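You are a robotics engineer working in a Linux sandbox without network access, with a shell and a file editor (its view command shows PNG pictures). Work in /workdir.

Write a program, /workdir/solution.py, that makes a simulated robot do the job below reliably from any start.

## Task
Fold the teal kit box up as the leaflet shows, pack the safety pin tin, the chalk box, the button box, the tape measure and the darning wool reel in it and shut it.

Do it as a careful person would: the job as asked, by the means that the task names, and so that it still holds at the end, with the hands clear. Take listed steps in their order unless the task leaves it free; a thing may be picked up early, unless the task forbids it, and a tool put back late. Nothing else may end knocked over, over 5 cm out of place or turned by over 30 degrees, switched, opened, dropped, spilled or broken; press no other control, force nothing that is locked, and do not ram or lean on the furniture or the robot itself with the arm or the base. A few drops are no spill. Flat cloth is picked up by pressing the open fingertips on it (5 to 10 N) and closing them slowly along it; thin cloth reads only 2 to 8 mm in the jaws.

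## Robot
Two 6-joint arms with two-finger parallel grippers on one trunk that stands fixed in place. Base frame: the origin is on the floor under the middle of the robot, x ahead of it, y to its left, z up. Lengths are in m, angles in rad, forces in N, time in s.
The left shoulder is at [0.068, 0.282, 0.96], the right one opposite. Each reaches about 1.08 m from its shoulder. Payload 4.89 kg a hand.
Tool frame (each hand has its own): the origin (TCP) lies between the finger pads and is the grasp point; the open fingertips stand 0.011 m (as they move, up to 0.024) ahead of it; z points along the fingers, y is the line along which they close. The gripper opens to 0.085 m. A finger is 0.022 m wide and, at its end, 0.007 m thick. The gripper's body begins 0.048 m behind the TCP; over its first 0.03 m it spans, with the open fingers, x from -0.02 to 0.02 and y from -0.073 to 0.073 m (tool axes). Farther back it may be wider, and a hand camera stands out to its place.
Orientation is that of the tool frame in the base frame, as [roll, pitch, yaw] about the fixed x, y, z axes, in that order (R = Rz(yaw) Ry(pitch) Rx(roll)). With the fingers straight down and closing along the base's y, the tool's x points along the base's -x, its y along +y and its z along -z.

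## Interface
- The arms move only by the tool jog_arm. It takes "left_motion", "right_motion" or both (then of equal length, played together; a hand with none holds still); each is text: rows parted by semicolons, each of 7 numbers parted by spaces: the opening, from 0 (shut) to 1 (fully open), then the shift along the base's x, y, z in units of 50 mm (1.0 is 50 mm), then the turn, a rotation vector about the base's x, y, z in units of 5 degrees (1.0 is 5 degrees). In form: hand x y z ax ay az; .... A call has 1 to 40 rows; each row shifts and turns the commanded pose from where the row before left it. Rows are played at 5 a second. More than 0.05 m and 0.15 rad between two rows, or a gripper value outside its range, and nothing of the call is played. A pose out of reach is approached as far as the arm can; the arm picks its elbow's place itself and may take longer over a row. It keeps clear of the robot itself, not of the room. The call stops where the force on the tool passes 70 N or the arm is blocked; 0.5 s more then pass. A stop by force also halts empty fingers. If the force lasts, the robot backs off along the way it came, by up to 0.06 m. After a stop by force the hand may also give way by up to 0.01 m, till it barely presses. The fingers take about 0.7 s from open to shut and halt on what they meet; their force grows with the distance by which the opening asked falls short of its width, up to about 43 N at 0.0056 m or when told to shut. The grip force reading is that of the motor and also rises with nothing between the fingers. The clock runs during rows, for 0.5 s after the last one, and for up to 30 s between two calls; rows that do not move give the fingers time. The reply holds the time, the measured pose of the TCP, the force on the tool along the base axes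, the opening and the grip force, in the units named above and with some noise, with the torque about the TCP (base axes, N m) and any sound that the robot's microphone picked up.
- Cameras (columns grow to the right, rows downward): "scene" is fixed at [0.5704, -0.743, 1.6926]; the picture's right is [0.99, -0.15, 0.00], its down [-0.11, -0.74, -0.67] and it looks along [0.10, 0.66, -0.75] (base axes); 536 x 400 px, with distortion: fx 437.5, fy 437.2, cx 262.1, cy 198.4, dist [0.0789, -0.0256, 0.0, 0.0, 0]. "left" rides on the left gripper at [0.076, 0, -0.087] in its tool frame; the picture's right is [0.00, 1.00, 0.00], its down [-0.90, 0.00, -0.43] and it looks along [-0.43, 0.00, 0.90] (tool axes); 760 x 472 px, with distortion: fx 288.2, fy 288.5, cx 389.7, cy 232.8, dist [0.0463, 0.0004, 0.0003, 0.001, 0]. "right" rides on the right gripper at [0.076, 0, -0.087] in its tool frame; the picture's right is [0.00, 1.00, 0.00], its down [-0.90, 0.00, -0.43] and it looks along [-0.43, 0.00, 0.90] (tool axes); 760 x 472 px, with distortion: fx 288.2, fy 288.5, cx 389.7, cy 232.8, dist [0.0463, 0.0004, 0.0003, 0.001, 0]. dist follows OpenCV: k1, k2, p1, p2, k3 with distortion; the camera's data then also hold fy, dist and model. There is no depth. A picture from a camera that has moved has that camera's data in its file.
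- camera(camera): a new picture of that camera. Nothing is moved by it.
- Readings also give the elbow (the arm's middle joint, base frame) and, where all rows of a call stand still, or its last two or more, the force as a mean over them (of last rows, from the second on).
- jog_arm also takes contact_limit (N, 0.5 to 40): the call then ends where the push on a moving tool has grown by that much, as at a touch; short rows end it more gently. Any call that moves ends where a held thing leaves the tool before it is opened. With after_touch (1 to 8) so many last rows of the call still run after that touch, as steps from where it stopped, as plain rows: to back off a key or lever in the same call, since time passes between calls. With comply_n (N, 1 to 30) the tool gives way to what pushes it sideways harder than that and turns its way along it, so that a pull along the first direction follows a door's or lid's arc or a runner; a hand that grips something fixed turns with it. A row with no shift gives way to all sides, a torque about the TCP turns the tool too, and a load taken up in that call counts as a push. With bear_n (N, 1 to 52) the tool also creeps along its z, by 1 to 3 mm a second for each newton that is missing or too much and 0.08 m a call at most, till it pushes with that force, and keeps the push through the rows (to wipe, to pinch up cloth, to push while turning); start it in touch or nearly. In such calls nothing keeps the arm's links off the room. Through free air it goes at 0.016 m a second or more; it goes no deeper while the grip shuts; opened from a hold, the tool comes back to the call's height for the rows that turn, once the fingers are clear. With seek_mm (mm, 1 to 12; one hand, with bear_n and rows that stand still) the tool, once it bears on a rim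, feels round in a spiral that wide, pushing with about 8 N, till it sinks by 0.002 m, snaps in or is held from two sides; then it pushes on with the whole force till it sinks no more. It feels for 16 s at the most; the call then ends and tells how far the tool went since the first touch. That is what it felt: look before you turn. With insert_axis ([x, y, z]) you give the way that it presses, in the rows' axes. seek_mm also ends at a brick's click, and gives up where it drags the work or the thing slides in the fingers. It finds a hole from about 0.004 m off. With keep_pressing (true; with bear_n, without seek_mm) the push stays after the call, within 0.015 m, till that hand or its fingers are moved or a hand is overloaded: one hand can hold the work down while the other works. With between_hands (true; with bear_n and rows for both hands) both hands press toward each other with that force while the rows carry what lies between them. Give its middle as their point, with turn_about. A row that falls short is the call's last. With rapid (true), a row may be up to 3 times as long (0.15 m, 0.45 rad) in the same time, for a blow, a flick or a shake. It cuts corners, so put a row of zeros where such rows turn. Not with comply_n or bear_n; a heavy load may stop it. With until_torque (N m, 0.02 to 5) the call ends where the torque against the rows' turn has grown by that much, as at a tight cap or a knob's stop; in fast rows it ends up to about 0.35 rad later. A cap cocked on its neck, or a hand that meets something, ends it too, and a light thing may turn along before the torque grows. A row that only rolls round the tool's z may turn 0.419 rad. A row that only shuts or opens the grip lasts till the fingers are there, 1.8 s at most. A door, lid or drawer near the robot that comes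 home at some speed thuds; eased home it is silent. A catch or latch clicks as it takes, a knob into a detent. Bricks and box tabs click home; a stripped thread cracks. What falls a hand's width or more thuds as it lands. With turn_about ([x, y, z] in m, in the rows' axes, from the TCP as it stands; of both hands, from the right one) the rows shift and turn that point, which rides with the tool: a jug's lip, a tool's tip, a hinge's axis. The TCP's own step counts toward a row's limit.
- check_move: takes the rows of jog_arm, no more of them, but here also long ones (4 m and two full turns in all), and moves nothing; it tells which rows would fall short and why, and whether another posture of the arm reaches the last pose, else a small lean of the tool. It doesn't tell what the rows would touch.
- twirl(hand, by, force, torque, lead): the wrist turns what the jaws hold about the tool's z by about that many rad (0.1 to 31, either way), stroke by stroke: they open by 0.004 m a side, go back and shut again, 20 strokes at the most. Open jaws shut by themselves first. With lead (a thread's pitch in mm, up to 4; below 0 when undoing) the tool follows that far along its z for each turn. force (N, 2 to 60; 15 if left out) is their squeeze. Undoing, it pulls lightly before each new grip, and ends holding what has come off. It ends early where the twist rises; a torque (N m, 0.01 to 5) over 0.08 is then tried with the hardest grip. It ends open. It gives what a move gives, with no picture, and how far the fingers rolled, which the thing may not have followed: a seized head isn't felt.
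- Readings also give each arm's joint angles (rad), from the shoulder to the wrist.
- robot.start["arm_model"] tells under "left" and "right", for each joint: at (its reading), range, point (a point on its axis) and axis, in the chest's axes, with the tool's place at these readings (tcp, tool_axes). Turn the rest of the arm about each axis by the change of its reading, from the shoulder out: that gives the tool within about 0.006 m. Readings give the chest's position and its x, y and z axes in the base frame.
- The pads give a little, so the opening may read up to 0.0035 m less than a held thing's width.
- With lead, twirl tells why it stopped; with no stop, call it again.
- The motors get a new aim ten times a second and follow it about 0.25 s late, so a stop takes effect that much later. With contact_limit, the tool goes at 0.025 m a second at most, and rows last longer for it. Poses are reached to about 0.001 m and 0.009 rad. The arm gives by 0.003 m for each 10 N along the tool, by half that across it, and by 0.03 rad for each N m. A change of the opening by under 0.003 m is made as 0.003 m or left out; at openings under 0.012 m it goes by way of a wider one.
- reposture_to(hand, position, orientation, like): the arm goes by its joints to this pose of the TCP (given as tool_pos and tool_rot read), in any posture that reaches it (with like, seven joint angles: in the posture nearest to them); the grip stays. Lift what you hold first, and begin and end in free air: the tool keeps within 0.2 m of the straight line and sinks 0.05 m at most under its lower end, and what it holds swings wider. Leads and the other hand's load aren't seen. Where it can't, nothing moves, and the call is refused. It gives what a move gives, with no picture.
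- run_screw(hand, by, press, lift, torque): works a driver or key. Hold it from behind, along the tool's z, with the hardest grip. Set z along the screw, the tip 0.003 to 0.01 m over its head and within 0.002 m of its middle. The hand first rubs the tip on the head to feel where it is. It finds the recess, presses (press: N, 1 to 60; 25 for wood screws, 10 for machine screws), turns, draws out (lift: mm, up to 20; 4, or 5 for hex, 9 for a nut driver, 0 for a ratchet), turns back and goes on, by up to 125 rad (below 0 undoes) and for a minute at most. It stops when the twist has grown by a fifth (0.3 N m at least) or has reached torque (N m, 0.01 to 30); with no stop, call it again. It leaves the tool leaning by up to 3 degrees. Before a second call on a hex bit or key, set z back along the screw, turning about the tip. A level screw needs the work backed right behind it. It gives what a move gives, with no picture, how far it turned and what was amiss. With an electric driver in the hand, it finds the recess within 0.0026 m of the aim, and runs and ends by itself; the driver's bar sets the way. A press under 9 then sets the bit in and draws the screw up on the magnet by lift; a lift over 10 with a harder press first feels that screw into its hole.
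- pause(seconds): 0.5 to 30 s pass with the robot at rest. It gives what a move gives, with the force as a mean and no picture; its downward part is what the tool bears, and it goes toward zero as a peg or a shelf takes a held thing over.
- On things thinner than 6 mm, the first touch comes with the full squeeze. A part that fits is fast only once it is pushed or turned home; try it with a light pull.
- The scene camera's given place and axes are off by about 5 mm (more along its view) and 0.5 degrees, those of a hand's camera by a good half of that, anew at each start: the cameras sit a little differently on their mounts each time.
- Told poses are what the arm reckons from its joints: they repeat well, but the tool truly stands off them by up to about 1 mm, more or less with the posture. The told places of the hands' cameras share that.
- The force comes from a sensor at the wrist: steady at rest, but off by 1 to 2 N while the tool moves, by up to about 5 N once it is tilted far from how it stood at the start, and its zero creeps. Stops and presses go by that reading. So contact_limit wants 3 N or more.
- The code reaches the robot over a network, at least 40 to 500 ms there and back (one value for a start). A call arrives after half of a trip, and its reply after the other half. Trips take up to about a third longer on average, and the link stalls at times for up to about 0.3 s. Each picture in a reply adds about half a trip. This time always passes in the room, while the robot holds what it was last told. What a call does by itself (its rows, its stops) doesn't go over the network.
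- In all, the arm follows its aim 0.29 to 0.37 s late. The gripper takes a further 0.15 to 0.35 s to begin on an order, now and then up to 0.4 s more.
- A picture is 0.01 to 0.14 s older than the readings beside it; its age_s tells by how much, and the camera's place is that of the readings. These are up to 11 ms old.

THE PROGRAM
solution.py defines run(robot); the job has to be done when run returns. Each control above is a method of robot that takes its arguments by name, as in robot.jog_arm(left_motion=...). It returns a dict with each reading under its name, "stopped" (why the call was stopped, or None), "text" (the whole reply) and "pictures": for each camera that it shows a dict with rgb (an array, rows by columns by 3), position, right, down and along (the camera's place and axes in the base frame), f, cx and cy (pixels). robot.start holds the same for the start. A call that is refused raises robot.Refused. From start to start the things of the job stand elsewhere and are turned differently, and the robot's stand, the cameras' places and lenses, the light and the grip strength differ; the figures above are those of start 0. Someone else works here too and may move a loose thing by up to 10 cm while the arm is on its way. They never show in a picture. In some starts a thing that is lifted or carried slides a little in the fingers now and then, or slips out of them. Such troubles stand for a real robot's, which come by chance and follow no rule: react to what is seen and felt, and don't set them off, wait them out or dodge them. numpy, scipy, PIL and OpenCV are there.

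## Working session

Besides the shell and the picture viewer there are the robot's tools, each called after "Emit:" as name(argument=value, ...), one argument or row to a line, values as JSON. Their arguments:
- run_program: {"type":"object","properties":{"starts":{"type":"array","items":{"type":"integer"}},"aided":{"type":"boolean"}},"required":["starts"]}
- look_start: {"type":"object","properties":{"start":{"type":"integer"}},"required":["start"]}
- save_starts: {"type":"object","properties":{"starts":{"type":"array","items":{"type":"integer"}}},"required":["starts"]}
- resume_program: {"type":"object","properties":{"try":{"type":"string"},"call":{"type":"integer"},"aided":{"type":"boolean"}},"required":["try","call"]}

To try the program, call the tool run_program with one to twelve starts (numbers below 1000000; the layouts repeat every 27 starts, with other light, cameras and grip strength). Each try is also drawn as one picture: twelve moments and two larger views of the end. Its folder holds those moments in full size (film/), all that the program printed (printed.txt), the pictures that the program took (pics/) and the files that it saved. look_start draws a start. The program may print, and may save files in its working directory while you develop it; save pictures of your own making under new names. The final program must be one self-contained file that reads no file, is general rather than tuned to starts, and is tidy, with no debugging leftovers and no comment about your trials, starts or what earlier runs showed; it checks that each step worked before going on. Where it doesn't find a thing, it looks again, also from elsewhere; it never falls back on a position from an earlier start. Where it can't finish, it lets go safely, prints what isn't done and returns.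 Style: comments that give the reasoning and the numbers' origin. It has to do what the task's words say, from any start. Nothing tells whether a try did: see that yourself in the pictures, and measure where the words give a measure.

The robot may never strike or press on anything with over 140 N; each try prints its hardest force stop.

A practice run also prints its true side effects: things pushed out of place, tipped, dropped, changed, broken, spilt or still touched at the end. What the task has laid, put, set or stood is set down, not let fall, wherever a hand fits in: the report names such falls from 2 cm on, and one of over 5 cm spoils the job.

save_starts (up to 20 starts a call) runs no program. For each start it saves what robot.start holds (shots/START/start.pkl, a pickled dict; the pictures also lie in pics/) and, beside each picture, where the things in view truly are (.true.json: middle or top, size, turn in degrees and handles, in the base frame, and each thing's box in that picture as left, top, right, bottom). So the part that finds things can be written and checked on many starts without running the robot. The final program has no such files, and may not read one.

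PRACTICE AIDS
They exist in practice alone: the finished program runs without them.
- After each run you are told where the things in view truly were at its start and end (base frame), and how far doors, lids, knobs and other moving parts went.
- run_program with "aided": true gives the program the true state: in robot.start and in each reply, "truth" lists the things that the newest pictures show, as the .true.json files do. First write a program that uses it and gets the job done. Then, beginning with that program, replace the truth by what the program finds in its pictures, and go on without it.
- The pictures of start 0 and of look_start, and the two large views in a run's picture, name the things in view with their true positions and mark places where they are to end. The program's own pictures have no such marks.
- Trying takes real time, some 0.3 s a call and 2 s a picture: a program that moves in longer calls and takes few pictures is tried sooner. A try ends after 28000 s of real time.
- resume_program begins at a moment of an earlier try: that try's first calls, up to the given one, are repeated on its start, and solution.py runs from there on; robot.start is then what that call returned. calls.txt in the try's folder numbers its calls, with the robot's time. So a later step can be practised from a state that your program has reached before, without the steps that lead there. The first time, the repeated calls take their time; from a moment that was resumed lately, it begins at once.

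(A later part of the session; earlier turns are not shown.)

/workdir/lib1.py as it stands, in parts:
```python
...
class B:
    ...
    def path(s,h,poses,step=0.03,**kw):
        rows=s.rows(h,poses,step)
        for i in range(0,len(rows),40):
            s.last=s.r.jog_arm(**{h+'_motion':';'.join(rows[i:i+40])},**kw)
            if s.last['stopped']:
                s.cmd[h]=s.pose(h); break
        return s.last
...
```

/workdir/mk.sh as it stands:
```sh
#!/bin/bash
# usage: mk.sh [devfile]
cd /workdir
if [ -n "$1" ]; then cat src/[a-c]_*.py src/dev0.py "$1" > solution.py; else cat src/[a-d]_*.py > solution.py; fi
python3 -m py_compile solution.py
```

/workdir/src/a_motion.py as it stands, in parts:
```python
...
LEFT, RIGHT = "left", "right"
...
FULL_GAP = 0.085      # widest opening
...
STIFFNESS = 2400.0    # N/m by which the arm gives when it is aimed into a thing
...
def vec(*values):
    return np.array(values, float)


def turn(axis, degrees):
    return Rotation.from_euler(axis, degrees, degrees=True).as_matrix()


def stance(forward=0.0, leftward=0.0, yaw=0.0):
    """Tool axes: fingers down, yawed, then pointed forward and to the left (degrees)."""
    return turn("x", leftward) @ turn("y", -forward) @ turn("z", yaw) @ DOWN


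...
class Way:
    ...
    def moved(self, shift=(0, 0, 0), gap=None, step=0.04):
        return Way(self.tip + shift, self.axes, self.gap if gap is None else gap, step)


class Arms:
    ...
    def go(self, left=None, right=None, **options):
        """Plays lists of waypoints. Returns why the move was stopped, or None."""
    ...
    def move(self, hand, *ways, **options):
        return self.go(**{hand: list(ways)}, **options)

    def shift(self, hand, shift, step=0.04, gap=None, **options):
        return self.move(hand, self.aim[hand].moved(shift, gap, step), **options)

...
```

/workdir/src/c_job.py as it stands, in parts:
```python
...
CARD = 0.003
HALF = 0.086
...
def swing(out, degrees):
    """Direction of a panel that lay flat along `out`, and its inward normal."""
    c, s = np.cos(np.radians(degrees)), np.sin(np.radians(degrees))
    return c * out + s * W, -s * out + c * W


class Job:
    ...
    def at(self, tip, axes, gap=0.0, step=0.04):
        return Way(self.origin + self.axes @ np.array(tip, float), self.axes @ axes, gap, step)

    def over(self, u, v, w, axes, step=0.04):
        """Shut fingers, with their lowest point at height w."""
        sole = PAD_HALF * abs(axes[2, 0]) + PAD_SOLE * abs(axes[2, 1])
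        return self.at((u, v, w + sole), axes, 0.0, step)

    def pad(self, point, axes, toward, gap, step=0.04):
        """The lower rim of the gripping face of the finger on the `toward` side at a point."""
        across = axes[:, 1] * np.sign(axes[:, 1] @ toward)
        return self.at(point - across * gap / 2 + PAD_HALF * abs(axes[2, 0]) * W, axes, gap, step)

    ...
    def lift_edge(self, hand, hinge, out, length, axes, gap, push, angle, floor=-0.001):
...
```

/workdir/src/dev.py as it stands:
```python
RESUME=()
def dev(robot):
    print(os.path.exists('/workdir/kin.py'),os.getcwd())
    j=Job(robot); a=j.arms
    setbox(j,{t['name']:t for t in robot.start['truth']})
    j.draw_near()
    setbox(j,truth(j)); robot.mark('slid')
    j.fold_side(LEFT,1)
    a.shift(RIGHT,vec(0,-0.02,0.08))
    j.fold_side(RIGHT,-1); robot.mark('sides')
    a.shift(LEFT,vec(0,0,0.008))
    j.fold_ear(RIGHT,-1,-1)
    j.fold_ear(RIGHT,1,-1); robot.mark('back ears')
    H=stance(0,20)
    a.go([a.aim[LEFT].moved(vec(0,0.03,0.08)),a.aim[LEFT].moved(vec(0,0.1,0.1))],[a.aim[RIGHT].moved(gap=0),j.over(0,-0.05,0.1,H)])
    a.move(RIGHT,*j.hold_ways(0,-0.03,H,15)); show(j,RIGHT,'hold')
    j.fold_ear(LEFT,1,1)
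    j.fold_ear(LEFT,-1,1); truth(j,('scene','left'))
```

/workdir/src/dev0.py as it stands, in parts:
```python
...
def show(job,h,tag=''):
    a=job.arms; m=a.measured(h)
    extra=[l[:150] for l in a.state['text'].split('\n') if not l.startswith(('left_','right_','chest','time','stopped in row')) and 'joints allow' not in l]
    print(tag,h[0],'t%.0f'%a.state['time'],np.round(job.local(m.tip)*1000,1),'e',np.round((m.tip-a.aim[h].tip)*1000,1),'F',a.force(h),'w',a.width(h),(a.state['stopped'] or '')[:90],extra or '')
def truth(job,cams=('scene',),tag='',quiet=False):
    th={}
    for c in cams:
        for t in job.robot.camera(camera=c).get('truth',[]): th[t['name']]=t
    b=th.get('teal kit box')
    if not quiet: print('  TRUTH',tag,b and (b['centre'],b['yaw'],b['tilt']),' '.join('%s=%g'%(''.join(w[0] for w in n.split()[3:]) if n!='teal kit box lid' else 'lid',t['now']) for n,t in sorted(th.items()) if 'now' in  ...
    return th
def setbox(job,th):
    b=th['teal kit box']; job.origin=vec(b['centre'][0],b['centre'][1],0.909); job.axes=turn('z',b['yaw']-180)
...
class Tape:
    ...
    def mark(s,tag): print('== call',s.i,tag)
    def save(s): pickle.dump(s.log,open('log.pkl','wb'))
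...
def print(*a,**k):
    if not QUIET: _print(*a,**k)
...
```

Emit:
run_program(
  starts=[0],
  aided=true,
)

```text
start 0: the program ran to its end; ended at 114 s after 40 calls; force stops 0; side effects: kit box is still touched; picture: runs/021_start0/film.png
truly, at the start (base frame, m): teal kit box middle [0.715, 0.031, 0.91], turned 180.0 degrees; safety pin tin middle [0.715, 0.325, 0.918], turned -86.0 degrees; teal kit box inside top [0.715, 0.03, 0.912], turned 180.0 degrees; chalk box middle [0.63, 0.325, 0.917], turned -93.0 degrees; button box middle [0.67, -0.405, 0.918], turned -85.0 degrees; tape measure middle [0.8, 0.325, 0.918], turned -90.0 degrees; darning wool reel middle [0.77, -0.405, 0.919], turned -90.0 degrees; teal kit box right lid wing middle [0.612, -0.193, 0.91], turned to 0.0 degrees (shut 90.0, open 0.0); teal kit box right back ear middle [0.602, -0.081, 0.91], turned to 0.0 degrees (shut 90.0, open 0.0); teal kit box lid middle [0.715, -0.19, 0.91], turned to 0.0 degrees (shut 90.0, open 0.0); teal kit box back wall middle [0.715, -0.082, 0.91], turned to -0.0 degrees (shut 90.0, open 0.0); teal kit box right side middle [0.602, 0.031, 0.91], turned to -0.0 degrees (shut 90.0, open 0.0); teal kit box right front ear middle [0.602, 0.144, 0.91], turned to -0.0 degrees (shut 90.0, open 0.0); black project board middle [0.715, -0.04, 0.904], turned -90.0 degrees; teal kit box lid flap middle [0.715, -0.293, 0.91], turned to 0.0 degrees (shut 90.0, open 0.0); teal kit box inner wall middle [0.715, 0.204, 0.91], turned to -0.0 degrees (shut 90.0, open 0.0)
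truly, at the end (base frame, m): teal kit box middle [0.671, 0.03, 0.91], turned -179.0 degrees; safety pin tin middle [0.716, 0.325, 0.918], turned -86.0 degrees; teal kit box inside top [0.671, 0.028, 0.912], turned -179.0 degrees; chalk box middle [0.631, 0.325, 0.917], turned -93.0 degrees; button box middle [0.67, -0.405, 0.918], turned -85.0 degrees; tape measure middle [0.801, 0.325, 0.918], turned -90.0 degrees; darning wool reel middle [0.77, -0.405, 0.919], turned -90.0 degrees; black project board middle [0.716, -0.04, 0.904], turned -90.0 degrees; teal kit box back wall middle [0.673, -0.083, 0.91], turned to 0.0 degrees (shut 90.0, open 0.0); teal kit box right back ear middle [0.602, -0.056, 0.946], turned to 86.7 degrees (shut 90.0, open 0.0); teal kit box left back ear middle [0.744, -0.054, 0.947], turned to 86.3 degrees (shut 90.0, open 0.0); teal kit box right front ear middle [0.6, 0.114, 0.946], turned to 86.2 degrees (shut 90.0, open 0.0); teal kit box right side middle [0.574, 0.029, 0.935], turned to 66.4 degrees (shut 90.0, open 0.0); teal kit box left side middle [0.769, 0.032, 0.935], turned to 65.4 degrees (shut 90.0, open 0.0); teal kit box left front ear middle [0.741, 0.116, 0.947], turned to 87.6 degrees (shut 90.0, open 0.0); teal kit box front wall middle [0.67, 0.143, 0.91], turned to 0.0 degrees (shut 90.0, open 0.0)
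truly, parts that move: teal kit box right lid wing turns from 90 (shut) to 0 (open) degrees: 0 at the start, 0 to 0 on the way, 0 at the end; teal kit box right back ear turns from 90 (shut) to 0 (open) degrees: 0 at the start, 0 to 151.9 on the way, 86.7 at the end; teal kit box lid turns from 90 (shut) to 0 (open) degrees: 0 at the start, 0 to 0 on the way, -0 at the end; teal kit box back wall turns from 90 (shut) to 0 (open) degrees: -0 at the start, -0 to -0 on the way, 0 at the end; teal kit box right side turns from 90 (shut) to 0 (open) degrees: -0 at the start, -0 to 127.2 on the way, 66.4 at the end; teal kit box right front ear turns from 90 (shut) to 0 (open) degrees: -0 at the start, -0 to 150.8 on the way, 86.2 at the end; teal kit box lid flap turns from 90 (shut) to 0 (open) degrees: 0 at the start, 0 to 0 on the way, 0 at the end; teal kit box inner wall turns from 90 (shut) to 0 (open) degrees: -0 at the start, -0 to -0 on the way, 0 at the end
True /workdir/runs/021_start0
  TRUTH  ([0.67, 0.03, 0.91], -180.0, 0) fw=0 iw=0 lbe=0 lfe=0 llw=-0 ls=0 lid=0 lf=0 wt=-0
== call 3 slid
push 7.2 l t14 [95.4 40.9  4.1] e [1.8 0.4 0.3] F [7.  0.8 0.9] w 0.085  
push 11.7 l t14 [95.2 41.   4. ] e [3.9 0.5 0.2] F [11.5  0.3  0.5] w 0.085  
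lifted l t17 [84.2 41.2 35.4] e [3.1 0.7 0.5] F [10.4  0.8  0.9] w 0.085  
bent l t23 [18.  41.2 40.3] e [0.9 0.7 0.1] F [3.9 0.4 1. ] w 0.085  
push 12.9 r t38 [-96.7 -40.5   0.9] e [-3.1 -0.   0.1] F [-13.3  -0.7   1.6] w 0.085  
lifted r t41 [-85.4 -40.6  33.7] e [-2.5 -0.1  0.4] F [-10.4   0.4   1.3] w 0.085  
bent r t47 [-17.3 -40.8  40.6] e [-0.2 -0.3  0.4] F [-4.3  2.1 -0.1] w 0.085  
== call 19 sides
ear 90 r t58 [ -74.6 -102.    29.4] e [ 1.4 -0.5 -0.6] F [-0.1 -0.2  0.5] w 0.062  
ear pinch r t64 [-76.4 -57.4  29.3] e [ 0.8  0.1 -0.7] F [-1.2 -0.7 -1.7] w 0.0226  
ear 90 r t72 [  76.7 -101.7   29.6] e [ 0.7 -0.2 -0.4] F [-0.4 -0.1  0. ] w 0.0624  
ear pinch r t78 [ 78.5 -57.7  29.3] e [ 1.3 -0.2 -0.7] F [ 1.2  1.  -0.5] w 0.0222  
== call 28 back ears
hold r t86 [  0.6 -30.2   3.1] e [ 0.6 -0.2  5. ] F [-3.3 -0.8 11.8] w 0.0  
ear 90 l t92 [ 75.5 101.8  30. ] e [-0.5  0.3  0. ] F [1.3 0.6 0.1] w 0.0616  
ear pinch l t99 [77.5 58.  29.7] e [ 0.2  0.5 -0.3] F [ 2.  -0.5 -0.9] w 0.0215  
ear 90 l t106 [-75.7 102.   30.2] e [0.3 0.5 0.2] F [ 0.3  1.  -0.3] w 0.062  
ear pinch l t112 [-77.9  57.6  29.9] e [-0.7  0.1 -0.1] F [-0.1  1.4 -1. ] w 0.0238  
  TRUTH  ([0.671, 0.03, 0.91], -179.0, 0) bw=0 fw=0 lbe=86.3 lfe=87.6 ls=65.4 rbe=86.7 rfe=86.2 rs=66.4
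== call 40 end
```

```bash
cd /workdir && python3 - <<'E'
s=open('src/dev.py').read()
s=s.replace("RESUME=()","RESUME=('021_start0',40)").replace("    print(os.path.exists('/workdir/kin.py'),os.getcwd())\n","")
s+='''    setbox(j,truth(j,('left',)) or {}) if 0 else None
    j.origin=vec(.671,.030,.909); j.axes=turn('z',1)
    ax=stance(0,-4); hinge=vec(0,HALF,0); L=0.112
    st=j.pad(hinge+(L+0.007)*V+0.04*W,ax,V,FULL_GAP)
    a.go([st.moved(0.06*W),st],[j.over(0,-0.03,CARD-30/STIFFNESS,H,0.007)])
    j.lift_edge(LEFT,hinge,V,L,ax,FULL_GAP,7,30); truth(j,('left',)); robot.mark('lift')
    a.shift(LEFT,vec(0,0.03,-0.01),0.01); truth(j,('left',))
'''
open('src/dev.py','w').write(s)
E
./mk.sh src/dev.py
```

```text
(no output)
```

Emit:
resume_program(
  try="021_start0",
  call=40,
  aided=true,
)

```text
start 0: the program ran to its end; ended at 125 s after 7 calls; force stops 0; side effects: kit box is still touched; picture: runs/022_start0/film.png
truly, at the start (base frame, m): teal kit box middle [0.715, 0.031, 0.91], turned 180.0 degrees; safety pin tin middle [0.715, 0.325, 0.918], turned -86.0 degrees; teal kit box inside top [0.715, 0.03, 0.912], turned 180.0 degrees; chalk box middle [0.63, 0.325, 0.917], turned -93.0 degrees; button box middle [0.67, -0.405, 0.918], turned -85.0 degrees; tape measure middle [0.8, 0.325, 0.918], turned -90.0 degrees; darning wool reel middle [0.77, -0.405, 0.919], turned -90.0 degrees; teal kit box right lid wing middle [0.612, -0.193, 0.91], turned to 0.0 degrees (shut 90.0, open 0.0); teal kit box right back ear middle [0.602, -0.081, 0.91], turned to 0.0 degrees (shut 90.0, open 0.0); teal kit box lid middle [0.715, -0.19, 0.91], turned to 0.0 degrees (shut 90.0, open 0.0); teal kit box back wall middle [0.715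, -0.082, 0.91], turned to -0.0 degrees (shut 90.0, open 0.0); teal kit box right side middle [0.602, 0.031, 0.91], turned to -0.0 degrees (shut 90.0, open 0.0); teal kit box right front ear middle [0.602, 0.144, 0.91], turned to -0.0 degrees (shut 90.0, open 0.0); black project board middle [0.715, -0.04, 0.904], turned -90.0 degrees; teal kit box lid flap middle [0.715, -0.293, 0.91], turned to 0.0 degrees (shut 90.0, open 0.0); teal kit box inner wall middle [0.715, 0.204, 0.91], turned to -0.0 degrees (shut 90.0, open 0.0)
truly, at the end (base frame, m): teal kit box middle [0.672, 0.03, 0.91], turned -179.0 degrees; safety pin tin middle [0.716, 0.325, 0.918], turned -86.0 degrees; teal kit box inside top [0.672, 0.028, 0.912], turned -179.0 degrees; chalk box middle [0.631, 0.325, 0.917], turned -93.0 degrees; button box middle [0.671, -0.405, 0.918], turned -85.0 degrees; tape measure middle [0.801, 0.325, 0.918], turned -90.0 degrees; darning wool reel middle [0.77, -0.405, 0.919], turned -90.0 degrees; teal kit box inner wall middle [0.669, 0.203, 0.91], turned to 0.1 degrees (shut 90.0, open 0.0); teal kit box wall top middle [0.669, 0.173, 0.91], turned to -0.1 degrees (shut 90.0, open 0.0); black project board middle [0.716, -0.04, 0.904], turned -90.0 degrees; teal kit box back wall middle [0.674, -0.083, 0.91], turned to 0.1 degrees (shut 90.0, open 0.0); teal kit box front wall middle [0.67, 0.143, 0.91], turned to 0.0 degrees (shut 90.0, open 0.0); teal kit box right back ear middle [0.603, -0.056, 0.946], turned to 86.6 degrees (shut 90.0, open 0.0); teal kit box left back ear middle [0.744, -0.054, 0.947], turned to 86.3 degrees (shut 90.0, open 0.0); teal kit box right side middle [0.575, 0.028, 0.935], turned to 66.4 degrees (shut 90.0, open 0.0);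 teal kit box left side middle [0.77, 0.032, 0.935], turned to 65.4 degrees (shut 90.0, open 0.0)
truly, parts that move: teal kit box right lid wing turns from 90 (shut) to 0 (open) degrees: 0 at the start, 0 to 0 on the way, 0 at the end; teal kit box right back ear turns from 90 (shut) to 0 (open) degrees: 0 at the start, 0 to 151.9 on the way, 86.6 at the end; teal kit box lid turns from 90 (shut) to 0 (open) degrees: 0 at the start, 0 to 0 on the way, -0 at the end; teal kit box back wall turns from 90 (shut) to 0 (open) degrees: -0 at the start, -0 to 0.1 on the way, 0.1 at the end; teal kit box right side turns from 90 (shut) to 0 (open) degrees: -0 at the start, -0 to 127.2 on the way, 66.4 at the end; teal kit box right front ear turns from 90 (shut) to 0 (open) degrees: -0 at the start, -0 to 150.8 on the way, 86.2 at the end; teal kit box lid flap turns from 90 (shut) to 0 (open) degrees: 0 at the start, 0 to 0 on the way, 0 at the end; teal kit box inner wall turns from 90 (shut) to 0 (open) degrees: -0 at the start, -0 to 0.1 on the way, 0.1 at the end
  TRUTH  ([0.671, 0.03, 0.91], -179.0, 0) bw=0 fw=0 lbe=86.3 lfe=87.6 ls=65.4 rbe=86.7 rfe=86.2 rs=66.4
push 8.6 l t121 [ -0.8 154.5   2.9] e [-0.8  2.9  0.9] F [-2.   8.3  1.7] w 0.085  
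lifted l t124 [ -0.8 138.1  56.4] e [-0.8  0.2  0.2] F [ 0.1  0.  -0.7] w 0.085  
  TRUTH  ([0.672, 0.03, 0.91], -179.0, 0) bw=0.1 fw=0 iw=0.1 lbe=86.3 lfe=87.6 rbe=86.6 rfe=86.2 wt=-0.1
== call 45 lift
  TRUTH  ([0.672, 0.03, 0.91], -179.0, 0) bw=0.1 fw=0 iw=0.1 lbe=86.3 ls=65.4 rbe=86.6 rs=66.4 wt=-0.1
== call 47 end
```

```bash
cd /workdir && python3 - <<'E'
s=open('src/dev.py').read()
s=s.replace("RESUME=('021_start0',40)","RESUME=('022_start0',43)")
i=s.index("    j.lift_edge(LEFT,hinge")
s=s[:i]+'''    edge=hinge+L*V; out=V; gap=FULL_GAP; floor=-0.001; depth=0.004
    a.move(LEFT, j.pad(edge + 0.007 * out + 0.012 * W, ax, out, gap), j.pad(edge + 0.007 * out + floor * W, ax, out, gap, 0.007))
    a.move(LEFT, j.pad(edge - depth * out + floor * W, ax, out, gap, 0.004))
    show(j,LEFT); show(j,RIGHT)
    for d in (1,2,4,7,10,15,20,25,30):
        along, inward = swing(out, d)
        a.move(LEFT,j.pad(hinge + (L - depth) * along + CARD / 2 * (W - inward) + floor * W, ax, out, gap, 0.006)); show(j,LEFT,d); truth(j,('left',))
'''
open('src/dev.py','w').write(s)
E
./mk.sh src/dev.py; tail -9 runs/022_start0/calls.txt
```

```text
39 114.3 s camera
40 114.4 s camera
41 118.0 s jog_arm
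42 119.3 s jog_arm
43 120.6 s jog_arm
44 123.7 s jog_arm
45 123.8 s camera
46 125.3 s jog_arm
47 125.4 s camera
```

Emit:
resume_program(
  try="022_start0",
  call=43,
  aided=true,
)

```text
start 0: the program ran to its end; ended at 130 s after 18 calls; force stops 0; side effects: kit box is still touched; picture: runs/023_start0/film.png
truly, at the start (base frame, m): teal kit box middle [0.715, 0.031, 0.91], turned 180.0 degrees; safety pin tin middle [0.715, 0.325, 0.918], turned -86.0 degrees; teal kit box inside top [0.715, 0.03, 0.912], turned 180.0 degrees; chalk box middle [0.63, 0.325, 0.917], turned -93.0 degrees; button box middle [0.67, -0.405, 0.918], turned -85.0 degrees; tape measure middle [0.8, 0.325, 0.918], turned -90.0 degrees; darning wool reel middle [0.77, -0.405, 0.919], turned -90.0 degrees; teal kit box right lid wing middle [0.612, -0.193, 0.91], turned to 0.0 degrees (shut 90.0, open 0.0); teal kit box right back ear middle [0.602, -0.081, 0.91], turned to 0.0 degrees (shut 90.0, open 0.0); teal kit box lid middle [0.715, -0.19, 0.91], turned to 0.0 degrees (shut 90.0, open 0.0); teal kit box back wall middle [0.715, -0.082, 0.91], turned to -0.0 degrees (shut 90.0, open 0.0); teal kit box right side middle [0.602, 0.031, 0.91], turned to -0.0 degrees (shut 90.0, open 0.0); teal kit box right front ear middle [0.602, 0.144, 0.91], turned to -0.0 degrees (shut 90.0, open 0.0); black project board middle [0.715, -0.04, 0.904], turned -90.0 degrees; teal kit box lid flap middle [0.715, -0.293, 0.91], turned to 0.0 degrees (shut 90.0, open 0.0); teal kit box inner wall middle [0.715, 0.204, 0.91], turned to -0.0 degrees (shut 90.0, open 0.0)
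truly, at the end (base frame, m): teal kit box middle [0.672, 0.03, 0.91], turned -179.0 degrees; safety pin tin middle [0.716, 0.325, 0.918], turned -86.0 degrees; teal kit box inside top [0.672, 0.028, 0.912], turned -179.0 degrees; chalk box middle [0.631, 0.325, 0.917], turned -93.0 degrees; button box middle [0.671, -0.405, 0.918], turned -85.0 degrees; tape measure middle [0.801, 0.325, 0.918], turned -90.0 degrees; darning wool reel middle [0.77, -0.405, 0.919], turned -90.0 degrees; black project board middle [0.716, -0.04, 0.904], turned -90.0 degrees; teal kit box wall top middle [0.67, 0.173, 0.91], turned to -0.1 degrees (shut 90.0, open 0.0); teal kit box front wall middle [0.67, 0.143, 0.91], turned to 0.0 degrees (shut 90.0, open 0.0); teal kit box inner wall middle [0.669, 0.203, 0.91], turned to 0.0 degrees (shut 90.0, open 0.0); teal kit box back wall middle [0.674, -0.083, 0.91], turned to 0.1 degrees (shut 90.0, open 0.0); teal kit box right back ear middle [0.604, -0.056, 0.946], turned to 86.6 degrees (shut 90.0, open 0.0); teal kit box left back ear middle [0.745, -0.054, 0.947], turned to 86.3 degrees (shut 90.0, open 0.0); teal kit box right front ear middle [0.6, 0.114, 0.946], turned to 86.2 degrees (shut 90.0, open 0.0); teal kit box left front ear middle [0.741, 0.116, 0.947], turned to 87.6 degrees (shut 90.0, open 0.0)
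truly, parts that move: teal kit box right lid wing turns from 90 (shut) to 0 (open) degrees: 0 at the start, 0 to 0 on the way, 0 at the end; teal kit box right back ear turns from 90 (shut) to 0 (open) degrees: 0 at the start, 0 to 86.7 on the way, 86.6 at the end; teal kit box lid turns from 90 (shut) to 0 (open) degrees: 0 at the start, 0 to 0 on the way, 0 at the end; teal kit box back wall turns from 90 (shut) to 0 (open) degrees: -0 at the start, -0 to 0.1 on the way, 0.1 at the end; teal kit box right side turns from 90 (shut) to 0 (open) degrees: -0 at the start, -0 to 66.4 on the way, 66.4 at the end; teal kit box right front ear turns from 90 (shut) to 0 (open) degrees: -0 at the start, -0 to 86.2 on the way, 86.2 at the end; teal kit box lid flap turns from 90 (shut) to 0 (open) degrees: 0 at the start, 0 to 0 on the way, 0 at the end; teal kit box inner wall turns from 90 (shut) to 0 (open) degrees: -0 at the start, -0 to 7.6 on the way, 0 at the end
 l t121 [ -0.8 154.5   2.9] e [-0.8  2.9  0.9] F [-2.   8.3  1.7] w 0.085  
 r t121 [ -0.4 -30.    2.8] e [-0.4 -0.  10.9] F [-6.9 -2.4 22.7] w 0.0  
1 l t122 [ -0.9 154.4   3.5] e [-0.9  2.7 -0.4] F [-0.1  7.2 -0.7] w 0.085  
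  TRUTH  ([0.672, 0.03, 0.91], -179.0, 0) bw=0 fw=0.3 iw=0 lbe=86.3 lfe=87.6 rbe=86.6 rfe=86.2 wt=-0
2 l t122 [ -1.  154.4   5.5] e [-1.   2.8 -0.3] F [ 0.4  6.3 -0.6] w 0.085  
  TRUTH  ([0.672, 0.03, 0.91], -179.0, 0) bw=0 fw=0.9 iw=0.3 lbe=86.3 lfe=87.6 rbe=86.6 rfe=86.2 wt=0.4
4 l t124 [ -1.  154.2   9.2] e [-1.   2.7 -0.3] F [ 0.2  6.8 -0.7] w 0.085  
  TRUTH  ([0.672, 0.03, 0.91], -179.0, 0) bw=0 fw=1.9 iw=1.3 lbe=86.3 lfe=87.6 rbe=86.6 rfe=86.2 wt=1.5
7 l t124 [ -1.1 153.3  14.6] e [-1.2  2.3 -0.6] F [-0.2  7.  -0.4] w 0.085  
  TRUTH  ([0.672, 0.03, 0.91], -179.0, 0) bw=0 fw=2.8 iw=3.2 lbe=86.3 lfe=87.6 rbe=86.6 rfe=86.2 wt=3.5
10 l t126 [ -1.1 152.4  20.9] e [-1.2  2.1  0.1] F [0.9 5.3 0.1] w 0.085  
  TRUTH  ([0.672, 0.03, 0.91], -179.0, 0) bw=0 fw=4.9 iw=4.4 lbe=86.3 lfe=87.6 rbe=86.6 rfe=86.2 wt=4.8
15 l t127 [ -0.9 150.2  29.8] e [-0.9  1.9 -0.2] F [1.1 4.2 0.2] w 0.085  
  TRUTH  ([0.672, 0.03, 0.91], -179.0, 0) bw=0 fw=8 iw=5.9 lbe=86.3 lfe=87.6 rbe=86.6 rfe=86.2 wt=6.5
20 l t128 [ -1.1 147.1  39. ] e [-1.1  1.4 -0. ] F [0.7 4.3 0.5] w 0.085  
  TRUTH  ([0.672, 0.03, 0.91], -179.0, 0) bw=0 fw=11.3 iw=7.6 lbe=86.3 lfe=87.6 rbe=86.6 rfe=86.2 wt=8.5
25 l t129 [ -1.1 142.   47.8] e [-1.1 -0.1  0. ] F [ 0.7  0.4 -0.6] w 0.085  
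  TRUTH  ([0.672, 0.03, 0.91], -179.0, 0) bw=0.1 fw=0 iw=0 lbe=86.3 lfe=87.6 rbe=86.6 rfe=86.2 wt=-0.1
30 l t130 [ -0.8 138.6  56.1] e [-0.9  0.7 -0.1] F [ 0.9  0.  -0.8] w 0.085  
  TRUTH  ([0.672, 0.03, 0.91], -179.0, 0) bw=0.1 fw=0 iw=0 lbe=86.3 lfe=87.6 rbe=86.6 rfe=86.2 wt=-0.1
== call 61 end
```

```bash
cd /workdir
python3 - <<'E'
s=open('src/dev.py').read()
s=s.replace("RESUME=('022_start0',43)","RESUME=('022_start0',43)")
i=s.index("    for d in (1,2,4")
s=s[:i]+'''    hinge=vec(0,0.143,0); L=0.055
    def way(d,depth):
        along, inward = swing(out, d)
        return j.pad(hinge + (L - depth) * along + CARD / 2 * (W - inward) + floor * W, ax, out, gap, 0.006)
    for ds in ([(5,.004),(10,.005),(15,.006)],[(20,.006),(25,.006),(30,.006)],[(35,.006),(40,.006),(45,.006)],[(50,.006),(55,.006),(60,.006)],[(65,.006),(70,.006)]):
        a.move(LEFT,*[way(*d) for d in ds]); show(j,LEFT,ds[-1][0]); truth(j,('left',))
    a.shift(LEFT,vec(0,0.045,0),0.012); truth(j,('left',))
'''
open('src/dev.py','w').write(s)
E
./mk.sh src/dev.py
```

```text
(no output)
```

Emit:
resume_program(
  try="022_start0",
  call=43,
  aided=true,
)

```text
start 0: the program ran to its end; ended at 130 s after 12 calls; force stops 0; side effects: kit box is still touched; picture: runs/024_start0/film.png
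truly, at the start (base frame, m): teal kit box middle [0.715, 0.031, 0.91], turned 180.0 degrees; safety pin tin middle [0.715, 0.325, 0.918], turned -86.0 degrees; teal kit box inside top [0.715, 0.03, 0.912], turned 180.0 degrees; chalk box middle [0.63, 0.325, 0.917], turned -93.0 degrees; button box middle [0.67, -0.405, 0.918], turned -85.0 degrees; tape measure middle [0.8, 0.325, 0.918], turned -90.0 degrees; darning wool reel middle [0.77, -0.405, 0.919], turned -90.0 degrees; teal kit box right lid wing middle [0.612, -0.193, 0.91], turned to 0.0 degrees (shut 90.0, open 0.0); teal kit box right back ear middle [0.602, -0.081, 0.91], turned to 0.0 degrees (shut 90.0, open 0.0); teal kit box lid middle [0.715, -0.19, 0.91], turned to 0.0 degrees (shut 90.0, open 0.0); teal kit box back wall middle [0.715, -0.082, 0.91], turned to -0.0 degrees (shut 90.0, open 0.0); teal kit box right side middle [0.602, 0.031, 0.91], turned to -0.0 degrees (shut 90.0, open 0.0); teal kit box right front ear middle [0.602, 0.144, 0.91], turned to -0.0 degrees (shut 90.0, open 0.0); black project board middle [0.715, -0.04, 0.904], turned -90.0 degrees; teal kit box lid flap middle [0.715, -0.293, 0.91], turned to 0.0 degrees (shut 90.0, open 0.0); teal kit box inner wall middle [0.715, 0.204, 0.91], turned to -0.0 degrees (shut 90.0, open 0.0)
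truly, at the end (base frame, m): teal kit box middle [0.672, 0.03, 0.91], turned -179.0 degrees; safety pin tin middle [0.716, 0.325, 0.918], turned -86.0 degrees; teal kit box inside top [0.672, 0.028, 0.912], turned -179.0 degrees; chalk box middle [0.631, 0.325, 0.917], turned -93.0 degrees; button box middle [0.671, -0.405, 0.918], turned -85.0 degrees; tape measure middle [0.801, 0.325, 0.918], turned -90.0 degrees; darning wool reel middle [0.77, -0.405, 0.919], turned -90.0 degrees; teal kit box inner wall middle [0.669, 0.2, 0.923], turned to 20.4 degrees (shut 90.0, open 0.0); black project board middle [0.716, -0.04, 0.904], turned -90.0 degrees; teal kit box wall top middle [0.67, 0.173, 0.911], turned to 6.0 degrees (shut 90.0, open 0.0); teal kit box front wall middle [0.67, 0.143, 0.91], turned to -0.0 degrees (shut 90.0, open 0.0); teal kit box back wall middle [0.674, -0.083, 0.91], turned to 0.0 degrees (shut 90.0, open 0.0); teal kit box right back ear middle [0.603, -0.056, 0.946], turned to 86.6 degrees (shut 90.0, open 0.0); teal kit box left back ear middle [0.745, -0.054, 0.947], turned to 86.3 degrees (shut 90.0, open 0.0); teal kit box right side middle [0.575, 0.028, 0.935], turned to 66.4 degrees (shut 90.0, open 0.0); teal kit box left side middle [0.77, 0.032, 0.935], turned to 65.4 degrees (shut 90.0, open 0.0)
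truly, parts that move: teal kit box right lid wing turns from 90 (shut) to 0 (open) degrees: 0 at the start, 0 to 0 on the way, 0 at the end; teal kit box right back ear turns from 90 (shut) to 0 (open) degrees: 0 at the start, 0 to 86.7 on the way, 86.6 at the end; teal kit box lid turns from 90 (shut) to 0 (open) degrees: 0 at the start, 0 to 0 on the way, 0 at the end; teal kit box back wall turns from 90 (shut) to 0 (open) degrees: -0 at the start, -0 to -0 on the way, 0 at the end; teal kit box right side turns from 90 (shut) to 0 (open) degrees: -0 at the start, -0 to 66.4 on the way, 66.4 at the end; teal kit box right front ear turns from 90 (shut) to 0 (open) degrees: -0 at the start, -0 to 86.2 on the way, 86.2 at the end; teal kit box lid flap turns from 90 (shut) to 0 (open) degrees: 0 at the start, 0 to 0 on the way, 0 at the end; teal kit box inner wall turns from 90 (shut) to 0 (open) degrees: -0 at the start, -0 to 48.8 on the way, 20.4 at the end
 l t121 [ -0.8 154.5   2.9] e [-0.8  2.9  0.9] F [-2.   8.3  1.7] w 0.085  
 r t121 [ -0.4 -30.    2.8] e [-0.4 -0.  10.9] F [-6.9 -2.4 22.7] w 0.0  
15 l t122 [ -0.6 152.8  14.7] e [-0.7  4.5 -0. ] F [-2.3 12.4  0.5] w 0.085  
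  TRUTH  ([0.672, 0.03, 0.91], -179.0, 0) bw=0 fw=1.1 iw=5.4 lbe=86.3 lfe=87.6 rbe=86.6 rfe=86.2 wt=5.4
30 l t123 [ -0.8 148.1  27.8] e [-0.9  4.3  1.1] F [ 0.1 11.5  1.6] w 0.085  
  TRUTH  ([0.672, 0.03, 0.91], -179.0, 0) bw=0 fw=0.8 iw=13.1 lbe=86.3 lfe=87.6 rbe=86.6 rfe=86.2 wt=13.2
45 l t125 [ -0.7 140.1  38.9] e [-0.8  3.8  1.8] F [ 0.3 10.   4.3] w 0.085  
  TRUTH  ([0.672, 0.03, 0.91], -179.0, 0) bw=0 fw=-0 iw=22.6 lbe=86.3 lfe=87.6 rbe=86.6 rfe=86.2 wt=19.8
60 l t126 [ -0.7 129.5  48.2] e [-0.8  3.   3. ] F [-2.3  8.1  6.1] w 0.085  
  TRUTH  ([0.672, 0.03, 0.91], -179.0, 0) bw=0 fw=-0 iw=37.7 lbe=86.3 lfe=87.6 rbe=86.6 rfe=86.2 wt=20.4
70 l t127 [ -0.9 120.8  52.8] e [-0.9  2.   3.8] F [-2.6  6.1  6.5] w 0.085  
  TRUTH  ([0.672, 0.03, 0.91], -179.0, 0) bw=0 fw=-0 iw=48.8 lbe=86.3 lfe=87.6 rbe=86.6 rfe=86.2 wt=20.3
  TRUTH  ([0.672, 0.03, 0.91], -179.0, 0) bw=0 fw=-0 iw=20.4 lbe=86.3 ls=65.4 rbe=86.6 rs=66.4 wt=6
== call 55 end
```

```bash
cd /workdir && python3 - <<'E'
s=open('src/dev.py').read()
s=s.replace("RESUME=('022_start0',43)","RESUME=('024_start0',55)")
s+='''    robot.mark('curled')
    PROFILE=np.array([(0,0),(.004,0),(.0065,.0025),(.0124,.0065)])
    def roll(A,B,C,lean,s=0.036,gap=None,clear=0.0,step=0.008):
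        p=vec(0,HALF,CARD/2)+0.053*swing(V,A)[0]+0.008*swing(V,A+B)[0]
        along,inward=swing(V,A+B+C)
        ax=stance(0,-lean); back=-ax[:,1]; up=-ax[:,2]
        pts=PROFILE[:,:1]*back+PROFILE[:,1:]*up
        nose=pts[np.argmax(pts@inward)]
        rim=p+s*along-CARD/2*inward-nose
        early=max(0,np.sin(np.radians(90-lean-A-B-C)))*(0.051-s)
        rim=rim+(early+clear)*V
        if gap is None: gap=(HALF+CARD/2-rim[1])/np.cos(np.radians(lean))
        return j.at(rim-back*gap/2,ax,gap,step)
    w0=roll(0,6,20,25,gap=0,clear=0.008)
    a.move(LEFT,a.aim[LEFT].moved(vec(0,0.0,0.03)),w0.moved(vec(0,0.01,0.06)),w0.moved(step=0.015)); show(j,LEFT); truth(j,('left',))
    for seq in ([(0,15,30,25,.036,0),(20,20,35,25,.036,0)],[(35,20,35,25,.036,.01),(50,20,35,25,.036,.02)],[(70,20,35,25,.036,.04),(90,20,35,25,.036,.05)],[(90,35,40,25,.034,.05),(90,45,45,25,.032)],[(90,60,45,22,.032),(90,70,50,20,.032)],[(90,80,55,15,.032),(90,90,60,10,.032)],[(90,90,75,5,.032),(90,90,90,0,.032)]):
        a.move(LEFT,*[roll(*q) for q in seq]); show(j,LEFT,seq[-1][:3]); truth(j,('left','right'))
'''
open('src/dev.py','w').write(s)
E
./mk.sh src/dev.py
```

```text
(no output)
```

Emit:
resume_program(
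  try="024_start0",
  call=55,
  aided=true,
)

```text
start 0: the program ran to its end; ended at 147 s after 23 calls; force stops 1, the hardest at 79 N; side effects: kit box is still touched; kit box roll is still touched; kit box inner is still touched; picture: runs/025_start0/film.png
truly, at the start (base frame, m): teal kit box middle [0.715, 0.031, 0.91], turned 180.0 degrees; safety pin tin middle [0.715, 0.325, 0.918], turned -86.0 degrees; teal kit box inside top [0.715, 0.03, 0.912], turned 180.0 degrees; chalk box middle [0.63, 0.325, 0.917], turned -93.0 degrees; button box middle [0.67, -0.405, 0.918], turned -85.0 degrees; tape measure middle [0.8, 0.325, 0.918], turned -90.0 degrees; darning wool reel middle [0.77, -0.405, 0.919], turned -90.0 degrees; teal kit box right lid wing middle [0.612, -0.193, 0.91], turned to 0.0 degrees (shut 90.0, open 0.0); teal kit box right back ear middle [0.602, -0.081, 0.91], turned to 0.0 degrees (shut 90.0, open 0.0); teal kit box lid middle [0.715, -0.19, 0.91], turned to 0.0 degrees (shut 90.0, open 0.0); teal kit box back wall middle [0.715, -0.082, 0.91], turned to -0.0 degrees (shut 90.0, open 0.0); teal kit box right side middle [0.602, 0.031, 0.91], turned to -0.0 degrees (shut 90.0, open 0.0); teal kit box right front ear middle [0.602, 0.144, 0.91], turned to -0.0 degrees (shut 90.0, open 0.0); black project board middle [0.715, -0.04, 0.904], turned -90.0 degrees; teal kit box lid flap middle [0.715, -0.293, 0.91], turned to 0.0 degrees (shut 90.0, open 0.0); teal kit box inner wall middle [0.715, 0.204, 0.91], turned to -0.0 degrees (shut 90.0, open 0.0)
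truly, at the end (base frame, m): teal kit box middle [0.673, 0.029, 0.91], turned -179.0 degrees; safety pin tin middle [0.716, 0.325, 0.918], turned -86.0 degrees; teal kit box inside top [0.673, 0.027, 0.912], turned -179.0 degrees; chalk box middle [0.631, 0.325, 0.917], turned -93.0 degrees; button box middle [0.671, -0.405, 0.918], turned -85.0 degrees; tape measure middle [0.801, 0.325, 0.918], turned -90.0 degrees; darning wool reel middle [0.77, -0.405, 0.919], turned -90.0 degrees; teal kit box wall top middle [0.671, 0.102, 0.965], turned to 18.7 degrees (shut 90.0, open 0.0); teal kit box inner wall middle [0.672, 0.074, 0.971], turned to 52.6 degrees (shut 90.0, open 0.0); teal kit box front wall middle [0.671, 0.11, 0.936], turned to 102.8 degrees (shut 90.0, open 0.0); black project board middle [0.716, -0.04, 0.904], turned -90.0 degrees; teal kit box back wall middle [0.675, -0.084, 0.91], turned to 0.0 degrees (shut 90.0, open 0.0); teal kit box left back ear middle [0.742, -0.055, 0.945], turned to 86.2 degrees (shut 90.0, open 0.0); teal kit box right back ear middle [0.607, -0.057, 0.945], turned to 86.5 degrees (shut 90.0, open 0.0); teal kit box left front ear middle [0.751, 0.09, 0.941], turned to 144.1 degrees (shut 90.0, open 0.0); teal kit box right front ear middle [0.592, 0.087, 0.941], turned to 145.3 degrees (shut 90.0, open 0.0)
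truly, parts that move: teal kit box right lid wing turns from 90 (shut) to 0 (open) degrees: 0 at the start, 0 to 0 on the way, 0 at the end; teal kit box right back ear turns from 90 (shut) to 0 (open) degrees: 0 at the start, 0 to 86.7 on the way, 86.5 at the end; teal kit box lid turns from 90 (shut) to 0 (open) degrees: 0 at the start, 0 to 0 on the way, 0 at the end; teal kit box back wall turns from 90 (shut) to 0 (open) degrees: -0 at the start, -0 to -0 on the way, 0 at the end; teal kit box right side turns from 90 (shut) to 0 (open) degrees: -0 at the start, -0 to 66.4 on the way, 66.4 at the end; teal kit box right front ear turns from 90 (shut) to 0 (open) degrees: -0 at the start, -0 to 146.9 on the way, 145.3 at the end; teal kit box lid flap turns from 90 (shut) to 0 (open) degrees: 0 at the start, 0 to 0 on the way, 0 at the end; teal kit box inner wall turns from 90 (shut) to 0 (open) degrees: -0 at the start, -0 to 64.4 on the way, 52.6 at the end
  TRUTH  ([0.672, 0.03, 0.91], -179.0, 0) bw=0 fw=-0 iw=20.4 lbe=86.3 ls=65.4 rbe=86.6 rs=66.4 wt=6
== call 55 curled
 l t132 [  0.1 206.    5.4] e [ 0.1  0.1 -0.3] F [ 0.6  0.5 -1.4] w 0.0  
  TRUTH  ([0.672, 0.03, 0.91], -179.0, 0) bw=0 fw=-0 iw=20.4 lbe=86.3 ls=65.4 rbe=86.6 rs=66.4 wt=6
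(20, 20, 35) l t135 [ -0.2 161.2  47.7] e [-0.2  0.1 -0.3] F [ 1.6  1.2 -3.5] w 0.0  
  TRUTH  ([0.672, 0.03, 0.91], -179.0, 0) bw=0 fw=20.2 iw=37.9 lbe=86.3 ls=65.4 rbe=86.6 rs=66.4 wt=16.3
(50, 20, 35) l t137 [ -0.4 132.8  69.4] e [-0.5  0.3 -0. ] F [ 2.   2.7 -1.7] w 0.0199  
  TRUTH  ([0.672, 0.03, 0.91], -179.0, 0) bw=0 fw=50.6 iw=37.6 lbe=86.3 rbe=86.6 rfe=86.2 rs=66.4 wt=16.3
(90, 20, 35) l t140 [ 0.1 81.1 72. ] e [0.1 0.1 0.4] F [ 0.6  2.5 -0.5] w 0.0503  
  TRUTH  ([0.673, 0.03, 0.91], -179.0, 0) bw=0 fw=94.1 iw=33.1 lbe=86.3 lfe=104.7 rbe=86.6 rfe=104.3 wt=13.8
(90, 45, 45) l t141 [ 0.1 67.3 58.8] e [ 0.1 -0.6  6.3] F [-1.1  0.6 11.6] w 0.0441  
  TRUTH  ([0.673, 0.03, 0.91], -179.0, 0) bw=0 fw=98.4 iw=47.3 lbe=86.3 lfe=119.6 rbe=86.6 rfe=119 wt=18.9
(90, 70, 50) l t144 [ 0.4 65.3 55.8] e [ 0.4 -3.5 20. ] F [-5.3 -3.6 38.1] w 0.0433  
  TRUTH  ([0.673, 0.03, 0.91], -179.0, 0) bw=0 fw=98.7 iw=53.9 lbe=86.2 lfe=124 rbe=86.5 rfe=123.3 wt=19.2
(90, 90, 60) l t145 [ 0.3 62.2 58.2] e [  0.5 -11.9  33. ] F [ -3.7 -22.4  62.5] w 0.0331  
  TRUTH  ([0.673, 0.029, 0.91], -179.0, 0) bw=0 fw=98.5 iw=64.4 lbe=86.2 lfe=125.4 rbe=86.5 rfe=128 wt=13.5
(90, 90, 90) l t146 [ 1.7 66.  60.8] e [0. 0. 0.] F [0.1 4.4 7.5] w 0.0129 stopped in row 2 (left hand): the force on the tool passed its limit at 79 N (the readings ['stops so far: 1, the hardest at 79 N']
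  TRUTH  ([0.673, 0.029, 0.91], -179.0, 0) bw=0 fw=102.9 iw=52.6 lbe=86.2 lfe=144.5 rbe=86.5 rfe=146.2 wt=18.7
== call 78 end
```

```bash
cd /workdir && grep -h -i "truth\|side" runs/013_start0/printed.txt runs/014_start0/printed.txt runs/015_start0/printed.txt | cut -c1-230 | head -50
```

```text
(no output)
```

```bash
cd /workdir && ls runs/025_start0/pics | grep png | tr '\n' ' '; python3 - <<'E'
from PIL import Image
import glob,numpy as np
fs=sorted(glob.glob('/workdir/runs/025_start0/pics/*right.png'))
print(fs)
ims=[np.clip(np.array(Image.open(f).convert('RGB')).astype(float)*1.5,0,255).astype(np.uint8) for f in (fs[-5],fs[-3])]
Image.fromarray(np.hstack(ims)).save('/workdir/v/a.png')
E
```

```text
077_left.png 079_left.png 082_left.png 083_right.png 085_left.png 086_right.png 088_left.png 089_right.png 091_left.png 092_right.png 095_left.png 096_right.png 098_left.png 099_right.png 101_left.png 102_right.png ['/workdir/runs/025_start0/pics/083_right.png', '/workdir/runs/025_start0/pics/086_right.png', '/workdir/runs/025_start0/pics/089_right.png', '/workdir/runs/025_start0/pics/092_right.png', '/workdir/runs/025_start0/pics/096_right.png', '/workdir/runs/025_start0/pics/099_right.png', '/workdir/runs/025_start0/pics/102_right.png']
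```

View /workdir/v/a.png

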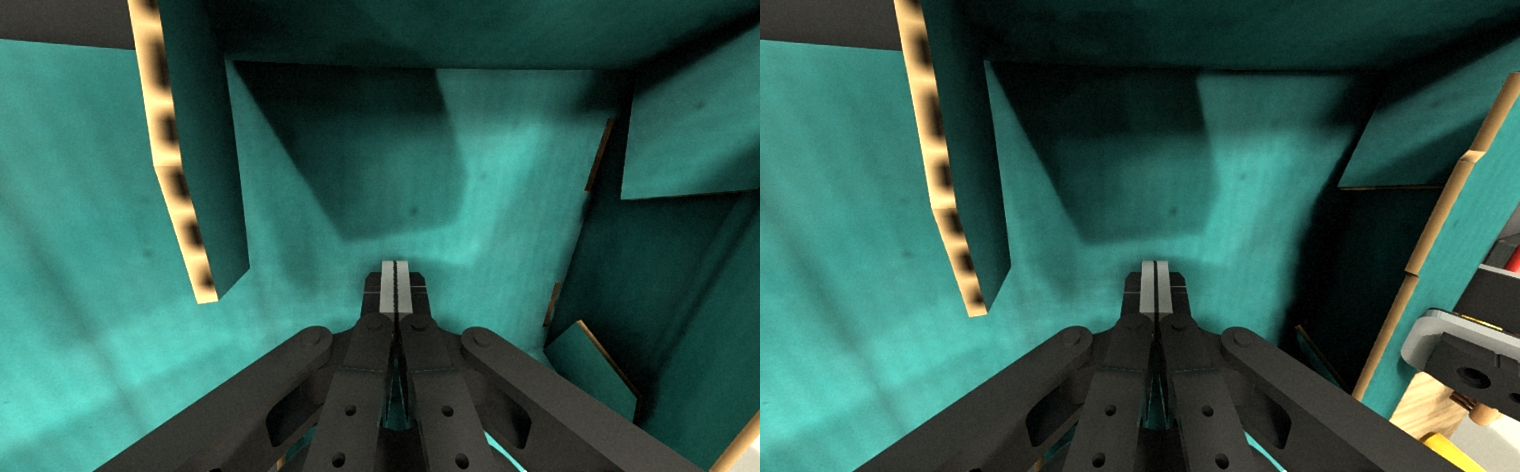

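```bash
cd /workdir && for r in 013 014 015; do echo $r; cut -c1-200 runs/${r}_start0/printed.txt | head -30; done
```

```text
013
 l tip [0.6712 0.0729 0.9133] e [0.  0.2 7.9] F [-5.2  0.8 28.6] w 0.0  
 r tip [ 0.5378 -0.0206  0.8844] e [ 0.8 -0.6 -0.7] F [-1.5  0.3  0.6] w 0.0  
-5 0.0 [-0.4  0.4 -0.4] ft 0.4 
3 6.4 [-1.2  1.3 -2.4] ft 2.5 
6 8.4 [ 0.8  0.7 -2.7] ft 2.6 
10 12.3 [ 0.4  2.  -4.7] ft 4.6 
15 16.7 [-0.8  1.6 -5. ] ft 5.0 
20 21.7 [ 0.2  1.3 -4.4] ft 4.1 
30 30.5 [-0.2  1.1 -3.9] ft 3.5 
45 45.7 [-1.2  0.7 -5.4] ft 4.7 
30 30.6 [-0.8  0.  -0.1] ft 0.5 
20 22.3 [ 0.   0.8 -0.3] ft 0.3 
10 21.2 [0.5 0.3 0.4] ft -0.5 
45 45.1 [-1.2  1.9 -4.5] ft 4.0 
60 59.7 [-2.2  1.  -3.9] ft 3.9 
75 74.5 [-1.8  0.5 -2.2] ft 2.3 
90 89.8 [-2.5 -0.2 -1.1] ft 2.5 
75 74.9 [-0.6  0.1 -0.2] ft 0.6 
60 60.4 [ 0.4 -0.1  0. ] ft -0.3 
45 46.0 [1.  0.4 0.4] ft -1.0 
30 46.0 [ 0.8 -0.4  0.2] ft -0.6 
014
30 20 46.0 [-0.9  0.6  0.5] ft 0.0 
90 0.5 91.0 [-4.6 -0.8 -0.2] ft 4.6 
90 20 90.9 [-3.6 -0.5 -1.4] ft 3.6 
30 0.5 52.7 [-0.6  0.6  0.9] ft -0.5 
30 20 52.7 [-0.4  0.9  1. ] ft -0.7 
90 0 90.5 [-4.1  1.4  0.5] ft 4.1 
30 0 52.7 [-1.1  0.6  0.5] ft 0.1 
120 0.5 119.1 [-5.  -0.1  0.8] ft 4.7 
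40 0.5 62.7 [-0.8  0.7  1.1] ft -0.3 
140 0.5 137.1 [-5.5  0.4  4. ] ft 6.6 
50 0.5 73.3 [-0.8  0.4  0.6] ft 0.2 
160 0.5 151.5 [-13.8   0.1   8.8] ft 13.0 
60 0.5 83.4 [-0.1  0.4  0.7] ft -0.3 
172 0.5 159.9 [-14.6   0.   13.9] ft 15.8 
60 0.5 90.1 [0.2 0.2 0.5] ft -0.4 
60 30 90.1 [-0.1  0.5  0.5] ft -0.2 
015
110 0.5 110.6 [0.0, 0.0] [-4.9  1.   0.3] ft 4.7 
40 0.5 57.7 [0.0, 0.0] [-0.7  0.4  0.7] ft -0.1 
110 5 110.7 [0.0, 0.0] [-4.1  1.3  0.7] ft 4.1 
40 0.5 64.1 [0.0, 0.0] [-0.3  0.7  0.5] ft -0.2 
110 15 109.6 [0.0, 0.0] [-2.9  1.   0.8] ft 3.0 
40 0.5 64.1 [0.0, 0.0] [-0.1  0.5  1.2] ft -0.9 
110 30 109.1 [0.0, 0.0] [-3.   0.3 -0.1] ft 2.8 
40 0.5 64.1 [0.0, 0.0] [-0.3  0.8  0.4] ft -0.1 
110 30 108.8 [0.0, 0.0] [-3.5  0.   0.5] ft 3.5 
40 0.5 64.1 [0.0, 0.0] [0.  0.1 0.4] ft -0.3 
110 30 108.0 [0.0, 0.0] [-3.2  0.5  1.6] ft 3.6 
110 30 107.7 [0.0, 0.0] [-2.8  0.   1.7] ft 3.2 
110 30 107.4 [0.0, 0.0] [-2.7 -0.4  1.8] ft 3.2 
40 0.5 64.1 [0.0, 0.0] [-0.8  0.6  0.4] ft 0.2 
```

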